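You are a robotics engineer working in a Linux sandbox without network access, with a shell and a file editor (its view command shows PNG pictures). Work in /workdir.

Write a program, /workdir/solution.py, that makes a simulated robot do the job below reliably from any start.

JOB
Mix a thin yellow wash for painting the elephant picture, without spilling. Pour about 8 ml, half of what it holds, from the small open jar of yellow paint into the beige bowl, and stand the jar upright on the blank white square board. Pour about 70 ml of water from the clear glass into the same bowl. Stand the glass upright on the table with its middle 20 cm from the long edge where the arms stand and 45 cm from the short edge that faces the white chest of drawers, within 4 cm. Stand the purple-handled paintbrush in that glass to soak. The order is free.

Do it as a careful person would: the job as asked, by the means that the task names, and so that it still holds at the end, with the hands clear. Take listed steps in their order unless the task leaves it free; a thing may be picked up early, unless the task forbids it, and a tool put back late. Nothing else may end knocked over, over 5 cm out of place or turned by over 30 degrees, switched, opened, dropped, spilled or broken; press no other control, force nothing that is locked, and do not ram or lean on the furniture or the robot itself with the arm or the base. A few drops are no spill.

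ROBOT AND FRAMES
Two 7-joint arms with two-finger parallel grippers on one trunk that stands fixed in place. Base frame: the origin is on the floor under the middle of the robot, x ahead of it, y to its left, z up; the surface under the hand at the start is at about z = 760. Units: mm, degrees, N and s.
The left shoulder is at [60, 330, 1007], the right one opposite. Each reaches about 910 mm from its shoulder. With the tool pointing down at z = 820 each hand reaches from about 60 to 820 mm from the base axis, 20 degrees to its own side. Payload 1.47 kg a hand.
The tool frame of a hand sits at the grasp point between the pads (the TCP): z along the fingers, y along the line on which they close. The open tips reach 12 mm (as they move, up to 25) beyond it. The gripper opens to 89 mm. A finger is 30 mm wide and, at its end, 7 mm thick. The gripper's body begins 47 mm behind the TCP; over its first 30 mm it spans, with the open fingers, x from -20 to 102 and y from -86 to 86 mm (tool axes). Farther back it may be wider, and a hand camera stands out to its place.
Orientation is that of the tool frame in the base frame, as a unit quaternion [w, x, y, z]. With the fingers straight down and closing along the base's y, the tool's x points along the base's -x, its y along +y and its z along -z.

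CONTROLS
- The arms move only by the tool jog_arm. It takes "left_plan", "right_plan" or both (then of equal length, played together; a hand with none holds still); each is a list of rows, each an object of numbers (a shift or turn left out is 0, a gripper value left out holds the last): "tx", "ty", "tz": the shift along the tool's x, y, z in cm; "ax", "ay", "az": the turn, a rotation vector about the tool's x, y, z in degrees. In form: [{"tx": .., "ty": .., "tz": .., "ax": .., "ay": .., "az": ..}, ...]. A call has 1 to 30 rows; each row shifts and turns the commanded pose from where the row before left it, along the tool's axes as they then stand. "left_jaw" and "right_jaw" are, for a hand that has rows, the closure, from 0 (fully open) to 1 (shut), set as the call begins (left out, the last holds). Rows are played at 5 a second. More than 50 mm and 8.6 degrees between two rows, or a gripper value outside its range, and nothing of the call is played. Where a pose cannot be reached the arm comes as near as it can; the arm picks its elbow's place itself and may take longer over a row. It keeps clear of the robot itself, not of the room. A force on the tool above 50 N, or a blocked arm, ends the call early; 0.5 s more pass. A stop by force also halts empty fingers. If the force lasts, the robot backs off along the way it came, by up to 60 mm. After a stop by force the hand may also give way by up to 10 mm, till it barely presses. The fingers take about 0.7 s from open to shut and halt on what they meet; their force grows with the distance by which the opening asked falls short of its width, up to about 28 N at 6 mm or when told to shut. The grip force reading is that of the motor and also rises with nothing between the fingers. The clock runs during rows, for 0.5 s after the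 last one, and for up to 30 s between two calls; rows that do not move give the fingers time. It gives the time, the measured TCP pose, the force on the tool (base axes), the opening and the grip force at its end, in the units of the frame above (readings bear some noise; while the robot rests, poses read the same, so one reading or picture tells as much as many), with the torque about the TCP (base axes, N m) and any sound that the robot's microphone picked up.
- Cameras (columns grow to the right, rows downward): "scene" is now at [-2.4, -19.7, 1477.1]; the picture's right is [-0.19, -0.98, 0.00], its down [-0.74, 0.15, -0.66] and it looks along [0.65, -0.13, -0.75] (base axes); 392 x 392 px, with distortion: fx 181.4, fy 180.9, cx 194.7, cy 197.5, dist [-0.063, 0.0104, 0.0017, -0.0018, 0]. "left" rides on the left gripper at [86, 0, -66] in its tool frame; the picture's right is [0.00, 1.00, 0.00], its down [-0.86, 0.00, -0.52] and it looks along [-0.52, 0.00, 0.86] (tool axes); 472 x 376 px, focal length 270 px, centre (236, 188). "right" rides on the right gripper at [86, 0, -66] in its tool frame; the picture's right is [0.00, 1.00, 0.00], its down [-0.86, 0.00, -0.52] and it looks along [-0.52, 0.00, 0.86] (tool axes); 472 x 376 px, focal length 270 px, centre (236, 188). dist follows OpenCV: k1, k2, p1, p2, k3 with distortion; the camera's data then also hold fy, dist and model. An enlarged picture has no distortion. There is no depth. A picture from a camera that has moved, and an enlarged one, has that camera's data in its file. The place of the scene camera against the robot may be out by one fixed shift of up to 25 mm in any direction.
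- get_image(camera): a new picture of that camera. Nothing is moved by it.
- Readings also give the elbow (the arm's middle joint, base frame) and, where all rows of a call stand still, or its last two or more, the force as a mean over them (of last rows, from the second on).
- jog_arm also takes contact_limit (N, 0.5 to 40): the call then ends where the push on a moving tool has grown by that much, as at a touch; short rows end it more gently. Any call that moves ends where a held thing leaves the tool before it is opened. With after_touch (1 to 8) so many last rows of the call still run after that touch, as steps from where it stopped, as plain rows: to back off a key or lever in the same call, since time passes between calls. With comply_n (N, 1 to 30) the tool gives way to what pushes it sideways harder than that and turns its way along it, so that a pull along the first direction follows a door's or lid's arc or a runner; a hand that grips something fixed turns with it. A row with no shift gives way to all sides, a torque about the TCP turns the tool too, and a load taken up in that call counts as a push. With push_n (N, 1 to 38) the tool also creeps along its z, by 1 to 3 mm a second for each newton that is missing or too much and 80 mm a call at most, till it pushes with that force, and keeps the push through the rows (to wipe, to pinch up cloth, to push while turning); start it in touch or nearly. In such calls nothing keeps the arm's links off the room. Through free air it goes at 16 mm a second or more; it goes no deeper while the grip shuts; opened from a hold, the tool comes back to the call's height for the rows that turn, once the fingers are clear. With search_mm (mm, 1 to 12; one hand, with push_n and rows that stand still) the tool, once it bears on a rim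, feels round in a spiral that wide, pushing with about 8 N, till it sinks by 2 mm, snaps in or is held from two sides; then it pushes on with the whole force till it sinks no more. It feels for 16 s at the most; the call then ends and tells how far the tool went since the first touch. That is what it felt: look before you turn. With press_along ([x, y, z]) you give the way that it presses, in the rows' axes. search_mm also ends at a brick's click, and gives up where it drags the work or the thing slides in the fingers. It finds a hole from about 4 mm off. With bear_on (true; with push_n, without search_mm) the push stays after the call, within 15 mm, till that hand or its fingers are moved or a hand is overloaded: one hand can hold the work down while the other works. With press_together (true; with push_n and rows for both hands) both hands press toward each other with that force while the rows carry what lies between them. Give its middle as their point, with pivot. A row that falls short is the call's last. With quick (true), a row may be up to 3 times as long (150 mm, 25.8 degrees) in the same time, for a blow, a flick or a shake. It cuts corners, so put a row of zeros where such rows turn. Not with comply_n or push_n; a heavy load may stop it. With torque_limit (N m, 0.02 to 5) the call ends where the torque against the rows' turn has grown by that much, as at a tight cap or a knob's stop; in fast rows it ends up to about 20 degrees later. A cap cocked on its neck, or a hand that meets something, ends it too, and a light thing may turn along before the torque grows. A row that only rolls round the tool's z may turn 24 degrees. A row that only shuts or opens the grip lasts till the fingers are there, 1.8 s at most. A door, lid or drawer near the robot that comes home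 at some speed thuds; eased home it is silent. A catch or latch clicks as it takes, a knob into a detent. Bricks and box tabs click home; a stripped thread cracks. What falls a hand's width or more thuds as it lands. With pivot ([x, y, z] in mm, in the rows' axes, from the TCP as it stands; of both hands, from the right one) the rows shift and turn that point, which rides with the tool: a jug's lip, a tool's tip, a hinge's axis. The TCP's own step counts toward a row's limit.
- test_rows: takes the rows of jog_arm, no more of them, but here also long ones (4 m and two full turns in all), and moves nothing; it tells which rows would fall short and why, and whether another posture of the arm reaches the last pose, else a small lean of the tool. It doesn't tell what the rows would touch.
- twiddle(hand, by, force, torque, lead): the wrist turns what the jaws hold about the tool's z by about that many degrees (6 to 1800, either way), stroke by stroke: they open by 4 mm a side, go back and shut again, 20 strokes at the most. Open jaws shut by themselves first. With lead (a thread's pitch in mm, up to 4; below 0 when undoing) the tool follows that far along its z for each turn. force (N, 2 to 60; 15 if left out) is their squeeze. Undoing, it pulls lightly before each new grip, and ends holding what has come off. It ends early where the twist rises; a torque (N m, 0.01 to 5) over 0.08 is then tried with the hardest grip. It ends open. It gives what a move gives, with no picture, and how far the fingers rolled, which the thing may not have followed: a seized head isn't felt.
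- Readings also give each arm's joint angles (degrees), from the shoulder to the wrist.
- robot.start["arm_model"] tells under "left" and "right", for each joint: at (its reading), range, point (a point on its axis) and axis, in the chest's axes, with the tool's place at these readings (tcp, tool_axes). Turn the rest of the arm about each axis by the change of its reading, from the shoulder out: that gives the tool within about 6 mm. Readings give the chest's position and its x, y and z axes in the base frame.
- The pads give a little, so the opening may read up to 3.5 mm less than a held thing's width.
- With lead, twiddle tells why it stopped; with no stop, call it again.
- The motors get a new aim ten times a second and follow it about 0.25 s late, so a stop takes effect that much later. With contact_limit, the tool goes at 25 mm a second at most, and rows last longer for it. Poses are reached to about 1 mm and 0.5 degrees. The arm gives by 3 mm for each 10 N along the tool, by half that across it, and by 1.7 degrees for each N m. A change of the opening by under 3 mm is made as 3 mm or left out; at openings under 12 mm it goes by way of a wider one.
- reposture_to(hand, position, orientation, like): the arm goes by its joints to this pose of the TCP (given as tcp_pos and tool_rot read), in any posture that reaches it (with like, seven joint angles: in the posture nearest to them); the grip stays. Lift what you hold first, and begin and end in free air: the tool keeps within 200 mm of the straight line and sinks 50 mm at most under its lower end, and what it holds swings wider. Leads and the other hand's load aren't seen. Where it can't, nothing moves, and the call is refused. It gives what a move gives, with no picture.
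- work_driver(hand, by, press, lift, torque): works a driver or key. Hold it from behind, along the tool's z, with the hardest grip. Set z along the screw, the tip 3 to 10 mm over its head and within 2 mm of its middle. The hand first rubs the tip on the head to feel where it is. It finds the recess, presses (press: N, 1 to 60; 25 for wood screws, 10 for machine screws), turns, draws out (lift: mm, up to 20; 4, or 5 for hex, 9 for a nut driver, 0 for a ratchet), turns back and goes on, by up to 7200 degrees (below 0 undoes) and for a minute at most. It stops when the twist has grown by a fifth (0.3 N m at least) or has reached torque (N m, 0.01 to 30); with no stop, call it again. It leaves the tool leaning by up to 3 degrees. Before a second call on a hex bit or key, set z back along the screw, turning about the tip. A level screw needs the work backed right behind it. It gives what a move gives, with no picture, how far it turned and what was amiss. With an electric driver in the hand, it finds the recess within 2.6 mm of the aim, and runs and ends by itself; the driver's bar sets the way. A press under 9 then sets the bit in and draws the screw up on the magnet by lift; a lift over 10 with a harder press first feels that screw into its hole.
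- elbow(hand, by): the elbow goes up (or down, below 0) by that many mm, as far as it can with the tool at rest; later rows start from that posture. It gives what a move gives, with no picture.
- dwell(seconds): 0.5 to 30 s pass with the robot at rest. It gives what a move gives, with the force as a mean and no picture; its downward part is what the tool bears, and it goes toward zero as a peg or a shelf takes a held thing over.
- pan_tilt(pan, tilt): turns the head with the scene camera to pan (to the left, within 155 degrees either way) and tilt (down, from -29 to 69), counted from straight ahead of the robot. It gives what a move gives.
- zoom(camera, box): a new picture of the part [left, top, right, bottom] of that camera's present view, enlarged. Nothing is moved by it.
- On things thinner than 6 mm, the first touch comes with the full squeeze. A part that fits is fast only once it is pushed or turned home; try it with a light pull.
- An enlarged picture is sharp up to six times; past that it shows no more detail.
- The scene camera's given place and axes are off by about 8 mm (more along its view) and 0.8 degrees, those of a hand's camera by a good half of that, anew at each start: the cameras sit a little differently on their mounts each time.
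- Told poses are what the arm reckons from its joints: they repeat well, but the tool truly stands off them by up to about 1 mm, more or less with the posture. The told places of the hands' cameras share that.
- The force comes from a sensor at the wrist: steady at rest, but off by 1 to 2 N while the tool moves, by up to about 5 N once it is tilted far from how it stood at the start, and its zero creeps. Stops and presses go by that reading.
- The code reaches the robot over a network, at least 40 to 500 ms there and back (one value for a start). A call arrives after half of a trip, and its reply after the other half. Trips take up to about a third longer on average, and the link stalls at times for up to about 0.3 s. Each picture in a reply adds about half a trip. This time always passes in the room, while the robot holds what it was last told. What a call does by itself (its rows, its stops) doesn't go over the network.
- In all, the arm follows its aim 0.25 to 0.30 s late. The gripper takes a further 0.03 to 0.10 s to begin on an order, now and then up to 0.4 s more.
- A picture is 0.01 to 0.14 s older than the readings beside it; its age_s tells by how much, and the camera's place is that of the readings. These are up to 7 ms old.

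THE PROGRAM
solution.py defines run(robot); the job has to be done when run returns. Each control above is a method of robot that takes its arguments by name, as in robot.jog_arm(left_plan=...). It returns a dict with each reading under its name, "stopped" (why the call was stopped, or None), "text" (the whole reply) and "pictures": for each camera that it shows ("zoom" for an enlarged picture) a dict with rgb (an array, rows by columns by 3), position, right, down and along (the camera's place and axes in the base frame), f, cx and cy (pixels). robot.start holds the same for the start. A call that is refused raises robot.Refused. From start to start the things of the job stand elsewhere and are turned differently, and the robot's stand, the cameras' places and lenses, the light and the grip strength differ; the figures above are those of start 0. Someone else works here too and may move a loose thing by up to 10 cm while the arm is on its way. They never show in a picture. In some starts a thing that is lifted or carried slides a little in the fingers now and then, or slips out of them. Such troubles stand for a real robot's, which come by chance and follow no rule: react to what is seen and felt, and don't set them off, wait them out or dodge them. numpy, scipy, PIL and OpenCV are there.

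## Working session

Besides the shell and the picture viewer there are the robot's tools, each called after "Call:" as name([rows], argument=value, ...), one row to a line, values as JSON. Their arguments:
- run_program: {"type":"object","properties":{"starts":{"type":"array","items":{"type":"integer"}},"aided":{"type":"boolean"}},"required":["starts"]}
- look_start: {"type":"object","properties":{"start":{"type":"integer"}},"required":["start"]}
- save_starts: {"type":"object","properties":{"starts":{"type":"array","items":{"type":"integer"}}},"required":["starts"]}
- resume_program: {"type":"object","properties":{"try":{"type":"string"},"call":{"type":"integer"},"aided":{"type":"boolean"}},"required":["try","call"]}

Start 0 reads:
clock: 0.0
left_tcp_pos: [331.8, 624.0, 1111.9]
left_tool_rot: [-0.001, -0.003, 1.0, -0.002]
left_force: [0.0, 0.0, 0.0]
left_wrist_torque: [0.0, 0.0, 0.0]
left_gripper_width: 88.7
left_grip_force: 0.1
left_joint angles: [-45.0, -14.4, -2.0, 108.1, -0.4, 86.5, 133.5]
left_elbow: [42.9, 316.0, 1304.1]
right_tcp_pos: [423.2, -187.9, 1067.7]
right_tool_rot: [0.0, 0.0, 1.0, 0.0]
right_force: [0.0, 0.0, 0.0]
right_wrist_torque: [0.0, 0.0, 0.0]
right_gripper_width: 88.7
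right_grip_force: 0.0
right_joint angles: [82.7, -29.0, -48.0, 117.1, -21.2, 83.6, -138.9]
right_elbow: [84.9, -445.0, 1280.1]
chest position: [-0.1, 0.0, 1007.1]
chest axes: [[1.0, -0.0002, 0.0], [0.0002, 1.0, 0.0], [0.0, 0.0, 1.0]]
head pan, tilt: [-11.2, 48.8]
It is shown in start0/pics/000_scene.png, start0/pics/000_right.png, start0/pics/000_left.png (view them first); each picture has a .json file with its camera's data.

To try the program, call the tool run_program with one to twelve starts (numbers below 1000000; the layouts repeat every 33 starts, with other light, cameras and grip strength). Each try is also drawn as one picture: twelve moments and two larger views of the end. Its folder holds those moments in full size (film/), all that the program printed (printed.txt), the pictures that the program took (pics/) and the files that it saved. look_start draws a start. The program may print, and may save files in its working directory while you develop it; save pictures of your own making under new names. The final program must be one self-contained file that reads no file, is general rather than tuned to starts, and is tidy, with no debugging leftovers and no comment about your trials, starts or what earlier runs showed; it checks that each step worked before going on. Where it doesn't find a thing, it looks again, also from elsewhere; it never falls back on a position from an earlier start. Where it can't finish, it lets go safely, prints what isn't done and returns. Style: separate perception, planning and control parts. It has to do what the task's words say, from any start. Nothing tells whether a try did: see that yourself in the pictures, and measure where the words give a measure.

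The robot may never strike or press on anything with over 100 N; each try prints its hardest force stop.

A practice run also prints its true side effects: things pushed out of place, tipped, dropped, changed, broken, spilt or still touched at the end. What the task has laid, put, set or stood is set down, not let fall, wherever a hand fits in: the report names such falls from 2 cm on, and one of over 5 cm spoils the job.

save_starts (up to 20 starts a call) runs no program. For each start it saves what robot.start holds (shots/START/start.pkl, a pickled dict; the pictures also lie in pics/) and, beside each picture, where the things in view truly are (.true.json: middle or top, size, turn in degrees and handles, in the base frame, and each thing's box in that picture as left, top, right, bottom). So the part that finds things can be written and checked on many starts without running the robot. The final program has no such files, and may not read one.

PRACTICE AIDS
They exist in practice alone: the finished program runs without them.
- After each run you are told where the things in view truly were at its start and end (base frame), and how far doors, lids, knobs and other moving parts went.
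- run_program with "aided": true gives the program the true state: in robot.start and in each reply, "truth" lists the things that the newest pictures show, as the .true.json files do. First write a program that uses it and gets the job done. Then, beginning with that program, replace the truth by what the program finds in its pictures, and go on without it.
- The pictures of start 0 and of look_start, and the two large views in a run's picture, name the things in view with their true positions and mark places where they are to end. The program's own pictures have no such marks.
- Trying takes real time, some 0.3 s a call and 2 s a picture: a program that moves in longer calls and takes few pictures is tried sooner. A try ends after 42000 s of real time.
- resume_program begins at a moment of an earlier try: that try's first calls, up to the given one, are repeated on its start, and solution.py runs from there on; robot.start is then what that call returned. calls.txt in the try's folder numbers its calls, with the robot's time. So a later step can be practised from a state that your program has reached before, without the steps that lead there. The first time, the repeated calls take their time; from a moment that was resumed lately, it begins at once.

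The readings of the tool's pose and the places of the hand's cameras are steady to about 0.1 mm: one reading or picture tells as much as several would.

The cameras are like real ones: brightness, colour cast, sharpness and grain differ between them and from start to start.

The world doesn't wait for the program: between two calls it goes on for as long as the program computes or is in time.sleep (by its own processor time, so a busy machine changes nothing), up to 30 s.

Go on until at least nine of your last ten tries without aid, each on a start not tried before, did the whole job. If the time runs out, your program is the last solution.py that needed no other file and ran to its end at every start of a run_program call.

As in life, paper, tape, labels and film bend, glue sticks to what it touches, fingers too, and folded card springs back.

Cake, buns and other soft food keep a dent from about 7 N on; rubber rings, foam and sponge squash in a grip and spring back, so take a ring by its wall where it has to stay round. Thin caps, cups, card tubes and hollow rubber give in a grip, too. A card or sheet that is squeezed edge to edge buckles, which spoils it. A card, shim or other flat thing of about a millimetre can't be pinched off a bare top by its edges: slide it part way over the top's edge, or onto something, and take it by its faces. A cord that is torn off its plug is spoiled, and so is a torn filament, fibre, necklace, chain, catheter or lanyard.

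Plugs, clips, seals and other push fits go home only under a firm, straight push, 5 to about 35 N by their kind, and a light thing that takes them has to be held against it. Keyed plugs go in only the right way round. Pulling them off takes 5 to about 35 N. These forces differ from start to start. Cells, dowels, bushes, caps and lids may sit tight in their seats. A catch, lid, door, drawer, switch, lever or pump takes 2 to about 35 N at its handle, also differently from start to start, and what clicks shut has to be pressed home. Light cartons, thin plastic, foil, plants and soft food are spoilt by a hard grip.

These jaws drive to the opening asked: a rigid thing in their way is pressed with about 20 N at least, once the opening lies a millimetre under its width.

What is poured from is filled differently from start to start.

```bash
cd /workdir; ls -laR . | head -50; nproc; free -g; python3 -c "import sys, numpy, scipy, cv2, PIL; print(sys.version, numpy.__version__, scipy.__version__, cv2.__version__, PIL.__version__)"; for f in start0/pics/*.json; do echo $f; cat $f; echo; done
```

```text
.:
total 16
drwxr-xr-x  4 agent agent 4096 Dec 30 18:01 .
drwxr-xr-x 22 root  root  4096 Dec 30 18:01 ..
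drwxr-xr-x  2 agent agent 4096 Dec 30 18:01 pics
drwxr-xr-x  3 agent agent 4096 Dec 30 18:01 start0

./pics:
total 8
drwxr-xr-x 2 agent agent 4096 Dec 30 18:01 .
drwxr-xr-x 4 agent agent 4096 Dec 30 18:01 ..

./start0:
total 12
drwxr-xr-x 3 agent agent 4096 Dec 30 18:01 .
drwxr-xr-x 4 agent agent 4096 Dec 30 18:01 ..
drwxr-xr-x 2 agent agent 4096 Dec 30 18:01 pics

./start0/pics:
total 752
drwxr-xr-x 2 agent agent   4096 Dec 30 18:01 .
drwxr-xr-x 3 agent agent   4096 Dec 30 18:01 ..
-rw-r--r-- 1 agent agent    190 Jan  1  1970 000_left.json
-rw-r--r-- 1 agent agent 236409 Jan  1  1970 000_left.png
-rw-r--r-- 1 agent agent    195 Jan  1  1970 000_right.json
-rw-r--r-- 1 agent agent 287665 Jan  1  1970 000_right.png
-rw-r--r-- 1 agent agent    272 Jan  1  1970 000_scene.json
-rw-r--r-- 1 agent agent 218494 Jan  1  1970 000_scene.png
2
               total        used        free      shared  buff/cache   available
Mem:               3           0           3           0           0           3
Swap:              0           0           0
3.13.15 (main, Aug  5 2026, 12:25:43) [GCC 15.3.0] 2.3.5 1.16.1 4.12.0 12.3.0
start0/pics/000_left.json
{"position": [243.8, 623.2, 1178.2], "right": [-0.005, 1.0, -0.003], "down": [0.8564, 0.0058, 0.5163], "along": [0.5163, -0.0, -0.8564], "f": 270.2, "cx": 236.0, "cy": 188.0, "age_s": 0.103}
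start0/pics/000_right.json
{"position": [336.7, -187.9, 1132.6], "right": [0.0016, 1.0, 0.0001], "down": [0.8558, -0.0014, 0.5173], "along": [0.5173, -0.0008, -0.8558], "f": 270.2, "cx": 236.0, "cy": 188.0, "age_s": 0.101}
start0/pics/000_scene.json
{"position": [-2.4, -19.7, 1477.1], "right": [-0.1942, -0.981, 0.0], "down": [-0.7382, 0.1461, -0.6586], "along": [0.646, -0.1279, -0.7525], "f": 181.4, "cx": 194.7, "cy": 197.5, "fy": 180.9, "dist": [-0.063, 0.0104, 0.0017, -0.0018, 0], "model": "radial", "age_s": 0.121}
```

View /workdir/start0/pics/000_scene.png

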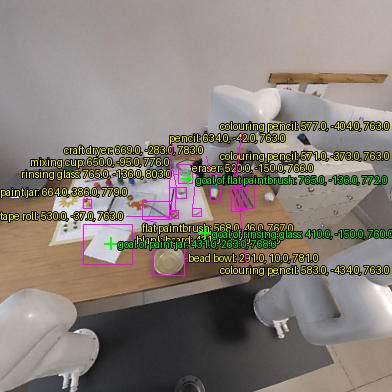

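View /workdir/start0/pics/000_right.png

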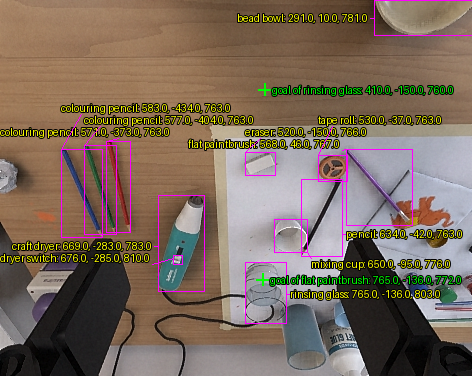

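View /workdir/start0/pics/000_left.png

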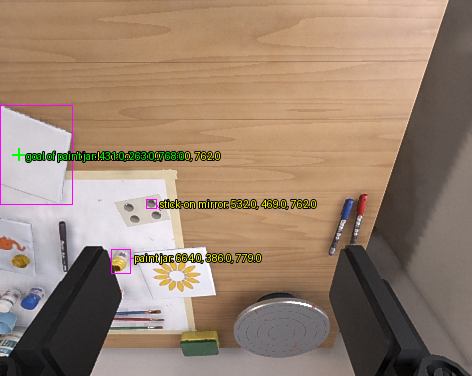

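Call:
save_starts(starts=[0,1,2,3,4,5,6,7,8,9,10,11,12,13,14,15,16,17,18,19])

```text
shots/0: start.pkl, pics/000_scene.true.json, pics/000_right.true.json, pics/000_left.true.json
shots/1: start.pkl, pics/000_scene.true.json, pics/000_right.true.json, pics/000_left.true.json
shots/2: start.pkl, pics/000_scene.true.json, pics/000_right.true.json, pics/000_left.true.json
shots/3: start.pkl, pics/000_scene.true.json, pics/000_right.true.json, pics/000_left.true.json
shots/4: start.pkl, pics/000_scene.true.json, pics/000_right.true.json, pics/000_left.true.json
shots/5: start.pkl, pics/000_scene.true.json, pics/000_right.true.json, pics/000_left.true.json
shots/6: start.pkl, pics/000_scene.true.json, pics/000_right.true.json, pics/000_left.true.json
shots/7: start.pkl, pics/000_scene.true.json, pics/000_right.true.json, pics/000_left.true.json
shots/8: start.pkl, pics/000_scene.true.json, pics/000_right.true.json, pics/000_left.true.json
shots/9: start.pkl, pics/000_scene.true.json, pics/000_right.true.json, pics/000_left.true.json
shots/10: start.pkl, pics/000_scene.true.json, pics/000_right.true.json, pics/000_left.true.json
start 11: the simulator could not run this start; take another
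shots/12: start.pkl, pics/000_scene.true.json, pics/000_right.true.json, pics/000_left.true.json
shots/13: start.pkl, pics/000_scene.true.json, pics/000_right.true.json, pics/000_left.true.json
shots/14: start.pkl, pics/000_scene.true.json, pics/000_right.true.json, pics/000_left.true.json
shots/15: start.pkl, pics/000_scene.true.json, pics/000_right.true.json, pics/000_left.true.json
shots/16: start.pkl, pics/000_scene.true.json, pics/000_right.true.json, pics/000_left.true.json
shots/17: start.pkl, pics/000_scene.true.json, pics/000_right.true.json, pics/000_left.true.json
shots/18: start.pkl, pics/000_scene.true.json, pics/000_right.true.json, pics/000_left.true.json
shots/19: start.pkl, pics/000_scene.true.json, pics/000_right.true.json, pics/000_left.true.json
```

```bash
cd /workdir; ls -R shots/0; for f in shots/0/pics/*.true.json; do echo $f; cat $f; echo; done; python3 -c "
import pickle
d=pickle.load(open('shots/0/start.pkl','rb'))
for k,v in d.items():
    if k=='pictures':
        for c,p in v.items():
            print(c,{a:(b.shape if hasattr(b,'shape') else b) for a,b in p.items()})
    else: print(k,repr(v))
"
```

```text
shots/0:
pics
start.pkl

shots/0/pics:
000_left.json
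000_left.png
000_left.true.json
000_right.json
000_right.png
000_right.true.json
000_scene.json
000_scene.png
000_scene.true.json
shots/0/pics/000_left.true.json
{"time_s": 0.0, "things": [{"name": "paint jar", "centre": [664.0, 386.0, 779.0], "size": [32.0, 32.0, 38.0], "yaw": 1.0, "tilt": 0, "foot_top_z": [760.0, 798.0], "box": [111, 249, 130, 273]}, {"name": "bead bowl", "centre": [291.0, 10.0, 781.0], "size": [120.0, 117.0, 41.0], "yaw": 151.0, "tilt": 0, "foot_top_z": [760.0, 801.0]}, {"name": "blank board", "centre": [431.0, 263.0, 762.0], "size": [152.0, 152.0, 5.0], "yaw": 155.0, "tilt": 0, "foot_top_z": [760.0, 765.0], "box": [0, 105, 72, 204]}, {"name": "rinsing glass", "centre": [765.0, -136.0, 803.0], "size": [72.0, 70.0, 85.0], "yaw": 117.0, "tilt": 0, "foot_top_z": [760.0, 845.0]}, {"name": "craft table top", "top": [620.0, 150.0, 760.0], "size": [1460.0, 780.0], "yaw": -90.0}, {"name": "flat paintbrush", "centre": [568.0, 46.0, 767.0], "size": [189.0, 7.0, 7.0], "yaw": 45.0, "tilt": 4, "foot_top_z": [759.0, 775.0]}, {"name": "eraser", "centre": [520.0, -150.0, 766.0], "size": [42.0, 20.0, 12.0], "yaw": -65.0, "tilt": 0, "foot_top_z": [760.0, 772.0]}, {"name": "tape roll", "centre": [530.0, -37.0, 763.0], "size": [43.0, 41.0, 6.0], "yaw": 96.0, "tilt": 0, "foot_top_z": [760.0, 766.0]}, {"name": "dryer switch", "centre": [676.0, -285.0, 810.0], "handles": [[676.0, -285.0, 813.0]], "moves": "slides", "axis": [-0.94, 0.34, 0.0], "now": -0.0, "shut_open": [0.0, 16.0]}, {"name": "mixing cup", "centre": [650.0, -95.0, 776.0], "size": [56.0, 55.0, 33.0], "yaw": -90.0, "tilt": 0, "foot_top_z": [760.0, 793.0]}, {"name": "colouring pencil", "centre": [571.0, -373.0, 763.0], "size": [172.0, 7.0, 6.0], "yaw": -2.0, "tilt": 0, "foot_top_z": [760.0, 766.0]}, {"name": "craft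 dryer", "centre": [669.0, -283.0, 783.0], "size": [202.0, 46.0, 47.0], "yaw": 160.0, "tilt": 0, "foot_top_z": [760.0, 807.0]}, {"name": "pencil", "centre": [634.0, -42.0, 763.0], "size": [172.0, 7.0, 6.0], "yaw": -14.0, "tilt": 0, "foot_top_z": [760.0, 766.0]}, {"name": "colouring pencil", "centre": [577.0, -404.0, 763.0], "size": [172.0, 7.0, 6.0], "yaw": 1.0, "tilt": 0, "foot_top_z": [760.0, 766.0]}, {"name": "colouring pencil", "centre": [583.0, -434.0, 763.0], "size": [172.0, 7.0, 6.0], "yaw": 4.0, "tilt": 0, "foot_top_z": [760.0, 766.0]}, {"name": "stick-on mirror", "centre": [532.0, 469.0, 762.0], "size": [18.0, 18.0, 2.0], "yaw": -90.0, "tilt": 0, "foot_top_z": [761.0, 763.0], "box": [146, 199, 156, 208]}]}
shots/0/pics/000_right.true.json
{"time_s": 0.0, "things": [{"name": "paint jar", "centre": [664.0, 386.0, 779.0], "size": [32.0, 32.0, 38.0], "yaw": 1.0, "tilt": 0, "foot_top_z": [760.0, 798.0]}, {"name": "bead bowl", "centre": [291.0, 10.0, 781.0], "size": [120.0, 117.0, 41.0], "yaw": 151.0, "tilt": 0, "foot_top_z": [760.0, 801.0], "box": [374, 0, 472, 35]}, {"name": "blank board", "centre": [431.0, 263.0, 762.0], "size": [152.0, 152.0, 5.0], "yaw": 155.0, "tilt": 0, "foot_top_z": [760.0, 765.0]}, {"name": "rinsing glass", "centre": [765.0, -136.0, 803.0], "size": [72.0, 70.0, 85.0], "yaw": 117.0, "tilt": 0, "foot_top_z": [760.0, 845.0], "box": [245, 262, 286, 323]}, {"name": "craft table top", "top": [620.0, 150.0, 760.0], "size": [1460.0, 780.0], "yaw": -90.0}, {"name": "flat paintbrush", "centre": [568.0, 46.0, 767.0], "size": [189.0, 7.0, 7.0], "yaw": 45.0, "tilt": 4, "foot_top_z": [759.0, 775.0], "box": [346, 149, 412, 225]}, {"name": "eraser", "centre": [520.0, -150.0, 766.0], "size": [42.0, 20.0, 12.0], "yaw": -65.0, "tilt": 0, "foot_top_z": [760.0, 772.0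], "box": [245, 152, 275, 175]}, {"name": "tape roll", "centre": [530.0, -37.0, 763.0], "size": [43.0, 41.0, 6.0], "yaw": 96.0, "tilt": 0, "foot_top_z": [760.0, 766.0], "box": [318, 155, 347, 181]}, {"name": "dryer switch", "centre": [676.0, -285.0, 810.0], "handles": [[676.0, -285.0, 813.0]], "moves": "slides", "axis": [-0.94, 0.34, 0.0], "now": -0.0, "shut_open": [0.0, 16.0], "box": [173, 255, 182, 264]}, {"name": "mixing cup", "centre": [650.0, -95.0, 776.0], "size": [56.0, 55.0, 33.0], "yaw": -90.0, "tilt": 0, "foot_top_z": [760.0, 793.0], "box": [274, 219, 307, 252]}, {"name": "colouring pencil", "centre": [571.0, -373.0, 763.0], "size": [172.0, 7.0, 6.0], "yaw": -2.0, "tilt": 0, "foot_top_z": [760.0, 766.0], "box": [106, 141, 130, 232]}, {"name": "craft dryer", "centre": [669.0, -283.0, 783.0], "size": [202.0, 46.0, 47.0], "yaw": 160.0, "tilt": 0, "foot_top_z": [760.0, 807.0], "box": [158, 195, 204, 291]}, {"name": "pencil", "centre": [634.0, -42.0, 763.0], "size": [172.0, 7.0, 6.0], "yaw": -14.0, "tilt": 0, "foot_top_z": [760.0, 766.0], "box": [301, 179, 342, 256]}, {"name": "colouring pencil", "centre": [577.0, -404.0, 763.0], "size": [172.0, 7.0, 6.0], "yaw": 1.0, "tilt": 0, "foot_top_z": [760.0, 766.0], "box": [84, 145, 116, 234]}, {"name": "colouring pencil", "centre": [583.0, -434.0, 763.0], "size": [172.0, 7.0, 6.0], "yaw": 4.0, "tilt": 0, "foot_top_z": [760.0, 766.0], "box": [61, 149, 102, 237]}, {"name": "stick-on mirror", "centre": [532.0, 469.0, 762.0], "size": [18.0, 18.0, 2.0], "yaw": -90.0, "tilt": 0, "foot_top_z": [761.0, 763.0]}]}
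shots/0/pics/000_scene.true.json
{"time_s": 0.0, "things": [{"name": "paint jar", "centre": [664.0, 386.0, 779.0], "size": [32.0, 32.0, 38.0], "yaw": 1.0, "tilt": 0, "foot_top_z": [760.0, 798.0], "box": [83, 199, 91, 208]}, {"name": "bead bowl", "centre": [291.0, 10.0, 781.0], "size": [120.0, 117.0, 41.0], "yaw": 151.0, "tilt": 0, "foot_top_z": [760.0, 801.0], "box": [153, 246, 184, 275]}, {"name": "blank board", "centre": [431.0, 263.0, 762.0], "size": [152.0, 152.0, 5.0], "yaw": 155.0, "tilt": 0, "foot_top_z": [760.0, 765.0], "box": [83, 224, 132, 264]}, {"name": "rinsing glass", "centre": [765.0, -136.0, 803.0], "size": [72.0, 70.0, 85.0], "yaw": 117.0, "tilt": 0, "foot_top_z": [760.0, 845.0], "box": [178, 164, 192, 183]}, {"name": "craft table top", "top": [620.0, 150.0, 760.0], "size": [1460.0, 780.0], "yaw": -90.0}, {"name": "flat paintbrush", "centre": [568.0, 46.0, 767.0], "size": [189.0, 7.0, 7.0], "yaw": 45.0, "tilt": 4, "foot_top_z": [759.0, 775.0], "box": [142, 201, 171, 219]}, {"name": "eraser", "centre": [520.0, -150.0, 766.0], "size": [42.0, 20.0, 12.0], "yaw": -65.0, "tilt": 0, "foot_top_z": [760.0, 772.0], "box": [192, 208, 201, 216]}, {"name": "tape roll", "centre": [530.0, -37.0, 763.0], "size": [43.0, 41.0, 6.0], "yaw": 96.0, "tilt": 0, "foot_top_z": [760.0, 766.0], "box": [169, 210, 178, 218]}, {"name": "dryer switch", "centre": [676.0, -285.0, 810.0], "handles": [[676.0, -285.0, 813.0]], "moves": "slides", "axis": [-0.94, 0.34, 0.0], "now": -0.0, "shut_open": [0.0, 16.0]}, {"name": "mixing cup", "centre": [650.0, -95.0, 776.0], "size": [56.0, 55.0, 33.0], "yaw": -90.0, "tilt": 0, "foot_top_z": [760.0, 793.0], "box": [176, 187, 186, 198]}, {"name": "colouring pencil", "centre": [571.0, -373.0, 763.0], "size": [172.0, 7.0, 6.0], "yaw": -2.0, "tilt": 0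, "foot_top_z": [760.0, 766.0], "box": [231, 188, 242, 211]}, {"name": "craft dryer", "centre": [669.0, -283.0, 783.0], "size": [202.0, 46.0, 47.0], "yaw": 160.0, "tilt": 0, "foot_top_z": [760.0, 807.0], "box": [210, 174, 220, 200]}, {"name": "pencil", "centre": [634.0, -42.0, 763.0], "size": [172.0, 7.0, 6.0], "yaw": -14.0, "tilt": 0, "foot_top_z": [760.0, 766.0], "box": [169, 187, 175, 211]}, {"name": "colouring pencil", "centre": [577.0, -404.0, 763.0], "size": [172.0, 7.0, 6.0], "yaw": 1.0, "tilt": 0, "foot_top_z": [760.0, 766.0], "box": [235, 186, 247, 209]}, {"name": "colouring pencil", "centre": [583.0, -434.0, 763.0], "size": [172.0, 7.0, 6.0], "yaw": 4.0, "tilt": 0, "foot_top_z": [760.0, 766.0], "box": [239, 185, 254, 208]}, {"name": "stick-on mirror", "centre": [532.0, 469.0, 762.0], "size": [18.0, 18.0, 2.0], "yaw": -90.0, "tilt": 0, "foot_top_z": [761.0, 763.0]}]}
stopped None
text 'clock: 0.0\nleft_tcp_pos: [331.8, 624.0, 1111.9]\nleft_tool_rot: [-0.001, -0.003, 1.0, -0.002]\nleft_force: [0.0, 0.0, 0.0]\nleft_wrist_torque: [0.0, 0.0, 0.0]\nleft_gripper_width: 88.7\nleft_grip_force: 0.1\nleft_joint angles: [-45.0, -14.4, -2.0, 108.1, -0.4, 86.5, 133.5]\nleft_elbow: [42.9, 316.0, 1304.1]\nright_tcp_pos: [423.2, -187.9, 1067.7]\nright_tool_rot: [0.0, 0.0, 1.0, 0.0]\nright_force: [0.0, 0.0, 0.0]\nright_wrist_torque: [0.0, 0.0, 0.0]\nright_gripper_width: 88.7\nright_grip_force: 0.0\nright_joint angles: [82.7, -29.0, -48.0, 117.1, -21.2, 83.6, -138.9]\nright_elbow: [84.9, -445.0, 1280.1]\nchest position: [-0.1, 0.0, 1007.1]\nchest axes: [[1.0, -0.0002, 0.0], [0.0002, 1.0, 0.0], [0.0, 0.0, 1.0]]\nhead pan, tilt: [-11.2, 48.8]'
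clock 0.0
left_tcp_pos [331.8, 624.0, 1111.9]
left_tool_rot [-0.001, -0.003, 1.0, -0.002]
left_force [0.0, 0.0, 0.0]
left_wrist_torque [0.0, 0.0, 0.0]
left_gripper_width 88.7
left_grip_force 0.1
left_joint angles [-45.0, -14.4, -2.0, 108.1, -0.4, 86.5, 133.5]
left_elbow [42.9, 316.0, 1304.1]
right_tcp_pos [423.2, -187.9, 1067.7]
right_tool_rot [0.0, 0.0, 1.0, 0.0]
right_force [0.0, 0.0, 0.0]
right_wrist_torque [0.0, 0.0, 0.0]
right_gripper_width 88.7
right_grip_force 0.0
right_joint angles [82.7, -29.0, -48.0, 117.1, -21.2, 83.6, -138.9]
right_elbow [84.9, -445.0, 1280.1]
chest position [-0.1, 0.0, 1007.1]
chest axes [[1.0, -0.0002, 0.0], [0.0002, 1.0, 0.0], [0.0, 0.0, 1.0]]
head pan, tilt [-11.2, 48.8]
scene {'position': (3,), 'right': (3,), 'down': (3,), 'along': (3,), 'f': 181.4, 'cx': 194.7, 'cy': 197.5, 'fy': 180.9, 'dist': (5,), 'model': 'radial', 'age_s': 0.121, 'rgb': (392, 392, 3)}
right {'position': (3,), 'right': (3,), 'down': (3,), 'along': (3,), 'f': 270.2, 'cx': 236.0, 'cy': 188.0, 'age_s': 0.101, 'rgb': (376, 472, 3)}
left {'position': (3,), 'right': (3,), 'down': (3,), 'along': (3,), 'f': 270.2, 'cx': 236.0, 'cy': 188.0, 'age_s': 0.103, 'rgb': (376, 472, 3)}
arm_model {'left': {'at': [-44.96, -14.35, -1.98, 108.05, -0.42, 86.46, 133.5], 'range': [[-175.0, 175.0], [-116.0, 118.0], [-175.0, 175.0], [-3.0, 181.0], [-175.0, 175.0], [-95.0, 178.0], [-175.0, 175.0]], 'point': [[60.0, 330.0, 0.0], [60.0, 330.0, 0.0], [8.6, 278.7, 283.9], [43.3, 315.9, 296.9], [280.0, 569.3, 352.1], [280.0, 569.3, 352.1], [331.9, 624.5, 254.8]], 'axis': [[0.0, 0.0, -1.0], [-0.7066, 0.7077, 0.0], [0.1754, 0.1752, -0.9688], [-0.7299, 0.6835, -0.0086], [-0.6825, -0.728, 0.0646], [-0.7296, 0.6839, -0.0013], [0.0011, 0.003, 1.0]], 'slides': [False, False, False, False, False, False, False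], 'tcp': [331.7, 624.0, 105.0], 'tool_axes': [[-1.0, -0.0062, 0.0011], [-0.0062, 1.0, -0.003], [-0.0011, -0.003, -1.0]]}, 'right': {'at': [82.73, -28.96, -47.97, 117.15, -21.21, 83.64, -138.93], 'range': [[-175.0, 175.0], [-116.0, 118.0], [-175.0, 175.0], [-3.0, 181.0], [-175.0, 175.0], [-95.0, 178.0], [-175.0, 175.0]], 'point': [[60.0, -330.0, 0.0], [60.0, -330.0, 0.0], [42.0, -470.7, 256.4], [84.6, -445.2, 273.4], [365.8, -237.6, 307.3], [365.8, -237.6, 307.3], [423.1, -187.7, 210.3]], 'axis': [[0.0, 0.0, 1.0], [-0.992, 0.1266, 0.0], [-0.0613, -0.4803, 0.8749], [-0.5819, 0.7294, 0.3597], [0.7496, 0.6525, -0.1107], [-0.6566, 0.7543, 0.0001], [0.0001, 0.0002, -1.0]], 'slides': [False, False, False, False, False, False, False], 'tcp': [423.1, -187.6, 60.5], 'tool_axes': [[-1.0, 0.0005, -0.0001], [0.0005, 1.0, 0.0002], [0.0001, 0.0002, -1.0]]}}
```

Call:
save_starts(starts=[20,21,22,23,24,25,26,27,28,29,30,31,32,33,44])

```text
shots/20: start.pkl, pics/000_scene.true.json, pics/000_right.true.json, pics/000_left.true.json
shots/21: start.pkl, pics/000_scene.true.json, pics/000_right.true.json, pics/000_left.true.json
shots/22: start.pkl, pics/000_scene.true.json, pics/000_right.true.json, pics/000_left.true.json
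shots/23: start.pkl, pics/000_scene.true.json, pics/000_right.true.json, pics/000_left.true.json
shots/24: start.pkl, pics/000_scene.true.json, pics/000_right.true.json, pics/000_left.true.json
shots/25: start.pkl, pics/000_scene.true.json, pics/000_right.true.json, pics/000_left.true.json
shots/26: start.pkl, pics/000_scene.true.json, pics/000_right.true.json, pics/000_left.true.json
shots/27: start.pkl, pics/000_scene.true.json, pics/000_right.true.json, pics/000_left.true.json
shots/28: start.pkl, pics/000_scene.true.json, pics/000_right.true.json, pics/000_left.true.json
shots/29: start.pkl, pics/000_scene.true.json, pics/000_right.true.json, pics/000_left.true.json
shots/30: start.pkl, pics/000_scene.true.json, pics/000_right.true.json, pics/000_left.true.json
shots/31: start.pkl, pics/000_scene.true.json, pics/000_right.true.json, pics/000_left.true.json
shots/32: start.pkl, pics/000_scene.true.json, pics/000_right.true.json, pics/000_left.true.json
shots/33: start.pkl, pics/000_scene.true.json, pics/000_right.true.json, pics/000_left.true.json
start 44: the simulator could not run this start; take another
```

```bash
cd /workdir; mkdir -p dev; cat > dev/summ.py <<'E'
import json,glob,pickle,os
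import numpy as np
S=sorted(int(x) for x in os.listdir('shots'))
names=set()
for s in S:
    th={}
    for c in ['scene','left','right']:
        for t in json.load(open(f'shots/{s}/pics/000_{c}.true.json'))['things']:
            th.setdefault(t['name'],t); names.add(t['name'])
    d=pickle.load(open(f'shots/{s}/start.pkl','rb'))
    def f(n):
        t=th.get(n)
        if not t: return 'NONE'
        return f"{[int(v) for v in t.get('centre',t.get('top'))]} {[int(v) for v in t['size']]} y{t['yaw']:.0f}"
    print(s,'T',f('craft table top'),'| jar',f('paint jar'),'| bowl',f('bead bowl'),'| board',f('blank board'))
    print('     glass',f('rinsing glass'),'| brush',f('flat paintbrush'),th.get('flat paintbrush',{}).get('tilt'),'| L',d['left_tcp_pos'],'R',d['right_tcp_pos'],d['head pan, tilt'])
print(names)
E
python3 dev/summ.py
python3 - <<'E'
import cv2,os,numpy as np
S=sorted(int(x) for x in os.listdir('/workdir/shots'))
for k in range(0,len(S),12):
    ims=[]
    for s in S[k:k+12]:
        im=cv2.imread(f'/workdir/shots/{s}/pics/000_scene.png'); cv2.putText(im,str(s),(5,20),0,0.7,(0,0,255),2); ims.append(im)
    while len(ims)<12: ims.append(np.zeros_like(ims[0]))
    cv2.imwrite(f'/workdir/dev/m{k}.png',np.vstack([np.hstack(ims[i:i+4]) for i in range(0,12,4)]))
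E
```

```text
0 T [620, 150, 760] [1460, 780] y-90 | jar [664, 386, 779] [32, 32, 38] y1 | bowl [291, 10, 781] [120, 117, 41] y151 | board [431, 263, 762] [152, 152, 5] y155
     glass [765, -136, 803] [72, 70, 85] y117 | brush [568, 46, 767] [189, 7, 7] y45 4 | L [331.8, 624.0, 1111.9] R [423.2, -187.9, 1067.7] [-11.2, 48.8]
1 T [620, 50, 760] [1460, 780] y-90 | jar [715, 292, 779] [32, 32, 38] y-172 | bowl [341, -81, 781] [120, 117, 41] y-98 | board [319, 281, 762] [152, 152, 5] y-131
     glass [792, -256, 803] [72, 70, 85] y151 | brush [568, -54, 767] [189, 7, 7] y45 4 | L [465.3, 649.1, 1098.8] R [355.8, -162.7, 1153.8] [-13.4, 51.8]
2 T [620, 50, 760] [1460, 780] y-90 | jar [616, 298, 779] [32, 32, 38] y140 | bowl [403, 32, 781] [120, 117, 41] y125 | board [348, 243, 762] [152, 152, 5] y119
     glass [867, -278, 803] [72, 70, 85] y-4 | brush [568, -53, 767] [189, 7, 7] y45 4 | L [376.9, 106.3, 1119.8] R [355.5, -164.5, 1105.5] [-17.5, 53.4]
3 T [620, 50, 760] [1460, 780] y-90 | jar [666, 270, 779] [32, 32, 38] y-103 | bowl [362, -99, 781] [120, 117, 41] y73 | board [313, 402, 762] [152, 152, 5] y-91
     glass [804, -263, 803] [72, 70, 85] y-104 | brush [362, 7, 763] [189, 7, 7] y-8 0 | L [455.9, 661.2, 1036.0] R [350.0, -175.3, 1157.9] [-9.7, 52.9]
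4 T [620, 50, 760] [1460, 780] y-90 | jar [530, 253, 779] [32, 32, 38] y161 | bowl [310, -40, 781] [120, 117, 41] y97 | board [318, 144, 762] [152, 152, 5] y77
     glass [873, -288, 803] [72, 70, 85] y151 | brush [568, -54, 767] [189, 7, 7] y45 4 | L [377.8, 103.4, 1106.2] R [440.7, -245.6, 1071.0] [-19.1, 57.0]
5 T [620, 150, 760] [1460, 780] y-90 | jar [668, 388, 779] [32, 32, 38] y144 | bowl [369, 64, 781] [120, 117, 41] y-44 | board [394, 440, 762] [152, 152, 5] y-67
     glass [867, -183, 803] [72, 70, 85] y-145 | brush [568, 46, 767] [189, 7, 7] y45 4 | L [387.2, 252.7, 1095.5] R [369.8, -129.7, 1159.0] [-2.7, 51.7]
6 T [620, 50, 760] [1460, 780] y-90 | jar [619, 236, 779] [32, 32, 38] y-35 | bowl [350, -1, 781] [120, 117, 41] y131 | board [412, 316, 762] [152, 152, 5] y-159
     glass [775, -220, 803] [72, 70, 85] y-99 | brush [568, -54, 767] [189, 7, 7] y45 4 | L [430.3, 169.6, 1075.9] R [367.2, -135.5, 1117.8] [-13.7, 51.4]
7 T [620, 150, 760] [1460, 780] y-90 | jar [596, 334, 779] [32, 32, 38] y38 | bowl [316, 73, 781] [120, 117, 41] y-167 | board [329, 332, 762] [152, 152, 5] y-128
     glass [865, -192, 803] [72, 70, 85] y81 | brush [568, 47, 767] [189, 7, 7] y45 4 | L [353.3, 168.6, 1122.1] R [375.4, -110.7, 1151.9] [-8.1, 52.6]
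8 T [670, 100, 760] [1460, 780] y-90 | jar [705, 312, 779] [32, 32, 38] y-112 | bowl [368, 11, 781] [120, 117, 41] y-105 | board [413, 306, 762] [152, 152, 5] y107
     glass [845, -147, 803] [72, 70, 85] y94 | brush [618, -4, 767] [189, 7, 7] y45 4 | L [345.5, 611.9, 1058.8] R [366.3, -139.4, 1122.1] [-10.1, 57.7]
9 T [620, 50, 760] [1460, 780] y-90 | jar [854, 72, 779] [32, 32, 38] y97 | bowl [335, -68, 781] [120, 117, 41] y97 | board [411, 164, 762] [152, 152, 5] y156
     glass [764, -238, 803] [72, 70, 85] y-121 | brush [568, -54, 767] [189, 7, 7] y45 4 | L [372.2, 121.3, 1150.1] R [437.2, -221.3, 1078.4] [-22.1, 56.9]
10 T [670, 100, 760] [1460, 780] y-90 | jar [647, 324, 779] [32, 32, 38] y15 | bowl [357, 3, 781] [120, 117, 41] y-133 | board [461, 358, 762] [152, 152, 5] y-82
     glass [843, -219, 803] [72, 70, 85] y-173 | brush [618, -4, 767] [189, 7, 7] y45 4 | L [359.0, 154.0, 1139.4] R [372.2, -122.0, 1124.9] [-10.4, 51.0]
12 T [670, 50, 760] [1460, 780] y-90 | jar [755, 259, 779] [32, 32, 38] y-112 | bowl [401, -51, 781] [120, 117, 41] y125 | board [361, 233, 762] [152, 152, 5] y-70
     glass [831, -176, 803] [72, 70, 85] y46 | brush [618, -54, 767] [189, 7, 7] y45 4 | L [365.3, 141.5, 1165.9] R [364.9, -143.0, 1146.1] [-15.4, 54.3]
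13 T [620, 50, 760] [1460, 780] y-90 | jar [658, 123, 779] [32, 32, 38] y-118 | bowl [420, -30, 781] [120, 117, 41] y-90 | board [390, 200, 762] [152, 152, 5] y-90
     glass [750, -205, 803] [72, 70, 85] y-90 | brush [568, -54, 767] [189, 7, 7] y45 4 | L [380.3, 570.0, 1077.2] R [419.4, -197.0, 1063.0] [-20.4, 57.4]
14 T [670, 100, 760] [1460, 780] y-90 | jar [710, 338, 779] [32, 32, 38] y-158 | bowl [364, 72, 781] [120, 117, 41] y-65 | board [448, 310, 762] [152, 152, 5] y-66
     glass [935, -252, 803] [72, 70, 85] y-60 | brush [618, -4, 767] [189, 7, 7] y45 4 | L [353.7, 602.8, 1097.6] R [359.8, -154.1, 1090.0] [-12.0, 51.5]
15 T [620, 50, 760] [1460, 780] y-90 | jar [539, 101, 779] [32, 32, 38] y65 | bowl [287, -136, 781] [120, 117, 41] y-165 | board [367, 322, 762] [152, 152, 5] y-106
     glass [750, -205, 803] [72, 70, 85] y-90 | brush [568, -54, 767] [189, 7, 7] y45 4 | L [382.2, 84.7, 1085.7] R [419.1, -195.9, 1057.7] [-13.1, 49.1]
16 T [620, 100, 760] [1460, 780] y-90 | jar [520, 163, 779] [32, 32, 38] y40 | bowl [295, 43, 781] [120, 117, 41] y-56 | board [417, 319, 762] [152, 152, 5] y-100
     glass [754, -182, 803] [72, 70, 85] y-138 | brush [440, 91, 763] [189, 7, 7] y-79 0 | L [459.8, 219.9, 1086.7] R [355.8, -163.1, 1139.9] [-10.7, 54.0]
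17 T [670, 0, 760] [1460, 780] y-90 | jar [714, 205, 779] [32, 32, 38] y121 | bowl [328, 26, 781] [120, 117, 41] y-81 | board [377, 347, 762] [152, 152, 5] y-83
     glass [841, -220, 803] [72, 70, 85] y-31 | brush [618, -104, 767] [189, 7, 7] y45 4 | L [459.2, 657.5, 1063.6] R [347.3, -182.4, 1155.1] [0.7, 52.1]
18 T [670, 50, 760] [1460, 780] y-90 | jar [578, 153, 779] [32, 32, 38] y37 | bowl [359, -3, 781] [120, 117, 41] y176 | board [423, 343, 762] [152, 152, 5] y-64
     glass [876, -282, 808] [72, 70, 85] y177 | brush [618, -54, 767] [189, 7, 7] y45 4 | L [380.3, 91.4, 1129.7] R [405.2, -224.3, 1096.4] [-9.9, 42.8]
19 T [620, 50, 760] [1460, 780] y-90 | jar [536, 237, 779] [32, 32, 38] y-9 | bowl [322, -72, 781] [120, 117, 41] y40 | board [429, 188, 762] [152, 152, 5] y-90
     glass [875, -292, 803] [72, 70, 85] y-28 | brush [568, -54, 767] [189, 7, 7] y45 4 | L [385.1, 71.3, 1096.5] R [394.8, -241.1, 1080.9] [-20.3, 56.0]
20 T [670, 50, 760] [1460, 780] y-90 | jar [570, 220, 779] [32, 32, 38] y-64 | bowl [376, -129, 781] [120, 117, 41] y107 | board [381, 78, 762] [152, 152, 5] y-104
     glass [800, -205, 803] [72, 70, 85] y-90 | brush [618, -54, 767] [189, 7, 7] y45 4 | L [384.6, 73.4, 1115.1] R [404.5, -224.6, 1099.9] [-22.0, 49.3]
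21 T [670, -50, 760] [1460, 780] y-90 | jar [739, 169, 779] [32, 32, 38] y44 | bowl [422, -158, 781] [120, 117, 41] y72 | board [455, 34, 762] [152, 152, 5] y172
     glass [820, -354, 803] [72, 70, 85] y-19 | brush [618, -154, 767] [189, 7, 7] y45 4 | L [413.8, 517.9, 1166.1] R [387.2, -253.9, 1099.7] [16.5, 45.4]
22 T [620, 0, 760] [1460, 780] y-90 | jar [518, 45, 779] [32, 32, 38] y-4 | bowl [285, -132, 781] [120, 117, 41] y75 | board [346, 285, 762] [152, 152, 5] y10
     glass [754, -276, 803] [72, 70, 85] y26 | brush [568, -104, 767] [189, 7, 7] y45 4 | L [386.7, 62.5, 1165.0] R [385.6, -256.0, 1076.7] [0.1, 57.4]
23 T [620, 150, 760] [1460, 780] y-90 | jar [730, 94, 779] [32, 32, 38] y76 | bowl [312, 64, 781] [120, 117, 41] y-38 | board [337, 283, 762] [152, 152, 5] y-64
     glass [760, -156, 803] [72, 70, 85] y66 | brush [568, 46, 767] [189, 7, 7] y45 4 | L [344.9, 186.0, 1134.3] R [371.0, -125.3, 1144.2] [-9.5, 51.7]
24 T [620, 50, 760] [1460, 780] y-90 | jar [536, 63, 779] [32, 32, 38] y124 | bowl [399, -36, 781] [120, 117, 41] y28 | board [357, 334, 762] [152, 152, 5] y-89
     glass [765, -242, 803] [72, 70, 85] y44 | brush [568, -54, 767] [189, 7, 7] y45 4 | L [377.0, 105.9, 1091.3] R [441.5, -240.2, 1094.2] [-14.0, 54.2]
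25 T [620, 100, 760] [1460, 780] y-90 | jar [623, 319, 779] [32, 32, 38] y153 | bowl [419, 168, 781] [120, 117, 41] y-164 | board [416, 397, 762] [152, 152, 5] y-177
     glass [801, -200, 803] [72, 70, 85] y-153 | brush [568, -4, 767] [189, 7, 7] y45 4 | L [353.2, 168.9, 1134.9] R [374.2, -115.3, 1071.5] [-8.6, 57.9]
26 T [670, 0, 760] [1460, 780] y-90 | jar [642, 185, 779] [32, 32, 38] y-43 | bowl [343, -49, 781] [120, 117, 41] y-14 | board [392, 289, 762] [152, 152, 5] y61
     glass [838, -304, 803] [72, 70, 85] y145 | brush [618, -104, 767] [189, 7, 7] y45 4 | L [388.2, 559.9, 1093.1] R [333.9, -204.8, 1124.3] [-1.1, 52.4]
27 T [620, 100, 760] [1460, 780] y-90 | jar [715, 19, 779] [32, 32, 38] y-40 | bowl [384, 138, 781] [120, 117, 41] y-22 | board [391, 343, 762] [152, 152, 5] y52
     glass [776, -88, 803] [72, 70, 85] y179 | brush [568, -3, 767] [189, 7, 7] y45 4 | L [361.4, 149.5, 1128.3] R [350.7, -174.4, 1111.7] [-9.6, 47.8]
28 T [620, 100, 760] [1460, 780] y-90 | jar [639, 303, 779] [32, 32, 38] y135 | bowl [343, -66, 781] [120, 117, 41] y-8 | board [437, 239, 762] [152, 152, 5] y19
     glass [799, -130, 803] [72, 70, 85] y38 | brush [568, -4, 767] [189, 7, 7] y45 4 | L [352.5, 603.7, 1111.8] R [436.2, -154.9, 1069.2] [-17.7, 51.9]
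29 T [620, 50, 760] [1460, 780] y-90 | jar [870, 21, 779] [32, 32, 38] y36 | bowl [348, 90, 781] [120, 117, 41] y-161 | board [333, 325, 762] [152, 152, 5] y-163
     glass [779, -205, 803] [72, 70, 85] y82 | brush [568, -53, 767] [189, 7, 7] y45 4 | L [378.9, 99.3, 1083.6] R [352.6, -169.2, 1166.3] [-14.1, 54.4]
30 T [720, 150, 760] [1460, 780] y-90 | jar [783, 14, 779] [32, 32, 38] y-4 | bowl [466, 5, 781] [120, 117, 41] y-94 | board [410, 481, 762] [152, 152, 5] y20
     glass [878, -111, 803] [72, 70, 85] y83 | brush [496, 190, 763] [189, 7, 7] y-9 0 | L [361.2, 151.8, 1118.8] R [375.3, -111.9, 1116.8] [-0.3, 55.7]
31 T [670, 100, 760] [1460, 780] y-90 | jar [478, 237, 779] [32, 32, 38] y74 | bowl [353, 33, 781] [120, 117, 41] y36 | board [393, 403, 762] [152, 152, 5] y-28
     glass [827, -129, 803] [72, 70, 85] y113 | brush [634, 280, 763] [189, 7, 7] y-6 0 | L [396.4, 239.4, 1104.4] R [379.3, -96.5, 1158.4] [-5.3, 50.6]
32 T [620, -50, 760] [1460, 780] y-90 | jar [516, 52, 779] [32, 32, 38] y105 | bowl [291, -190, 781] [120, 117, 41] y-95 | board [360, 228, 762] [152, 152, 5] y123
     glass [755, -352, 803] [72, 70, 85] y115 | brush [369, -76, 763] [189, 7, 7] y-10 0 | L [317.8, 41.4, 1165.8] R [354.7, -298.2, 1139.1] [13.7, 62.6]
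33 T [620, 150, 760] [1460, 780] y-90 | jar [664, 386, 779] [32, 32, 38] y1 | bowl [291, 10, 781] [120, 117, 41] y151 | board [431, 263, 762] [152, 152, 5] y155
     glass [765, -136, 803] [72, 70, 85] y117 | brush [568, 46, 767] [189, 7, 7] y45 4 | L [413.1, 209.2, 1065.9] R [361.2, -151.4, 1123.7] [-12.6, 55.6]
{'tape roll', 'eraser', 'rinsing glass', 'mixing cup', 'pencil', 'marker pen', 'dryer switch', 'colouring pencil', 'paint jar lid', 'marker cap', 'backing card', 'flat paintbrush', 'elephant picture', 'bead bowl', 'craft dryer', 'craft table top', 'blank board', 'blue marker pen', 'red marker pen', 'paint jar', 'stick-on mirror'}
```

View /workdir/dev/m0.png

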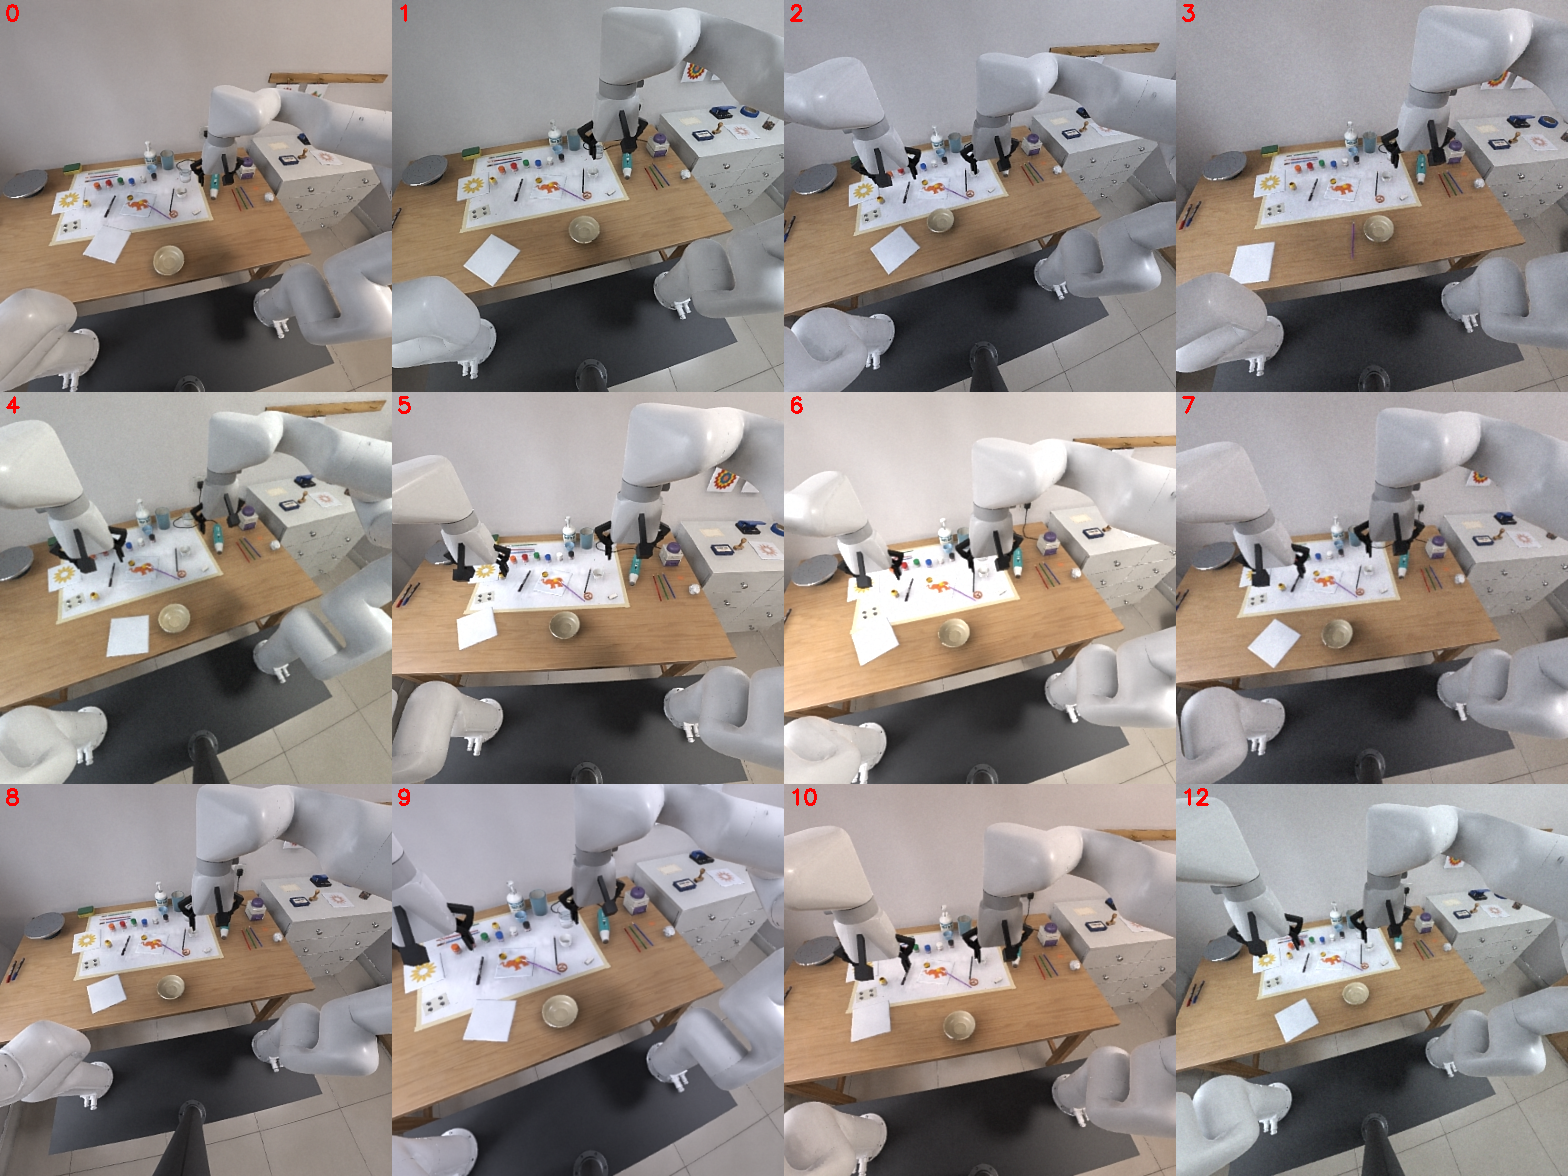

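```bash
cd /workdir; cat > solution.py <<'E'
import numpy as np, time
from PIL import Image
def run(robot):
    print(dir(robot))
    r=robot.zoom(camera="right", box=[220,240,320,340]); print(r['text']); print({k:(v.shape if k=='rgb' else v) for k,v in r['pictures']['zoom'].items()})
    r=robot.zoom(camera="right", box=[236,120,472,376])
    print({k:(v.shape if k=='rgb' else v) for k,v in r['pictures']['zoom'].items()})
    r=robot.zoom(camera="left", box=[90,230,160,290])
    r=robot.zoom(camera="left", box=[0,180,236,376])
    r=robot.zoom(camera="scene", box=[40,130,200,290])
    print({k:(v.shape if k=='rgb' else v) for k,v in r['pictures']['zoom'].items()})
    r=robot.zoom(camera="scene", box=[0,0,392,392])
    print({k:(v.shape if k=='rgb' else v) for k,v in r['pictures']['zoom'].items()})
    r=robot.zoom(camera="scene", box=[180,130,280,230])
    r=robot.test_rows(right_plan=[{"tx":-40,"tz":10},{"tx":-40}]); print(r)
    r=robot.jog_arm(right_plan=[{"tx":-4,"ty":2}]*5); print(r['text'], r.keys(), r['pictures'].keys())
    r=robot.dwell(seconds=2); print(r['text'], r.keys())
    r=robot.get_image(camera="scene"); print(r['text'], r.keys())
    r=robot.pan_tilt(pan=0,tilt=50); print(r['text'], r['pictures'].keys())
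    print(r.get('truth'))
E
```

```text
(no output)
```

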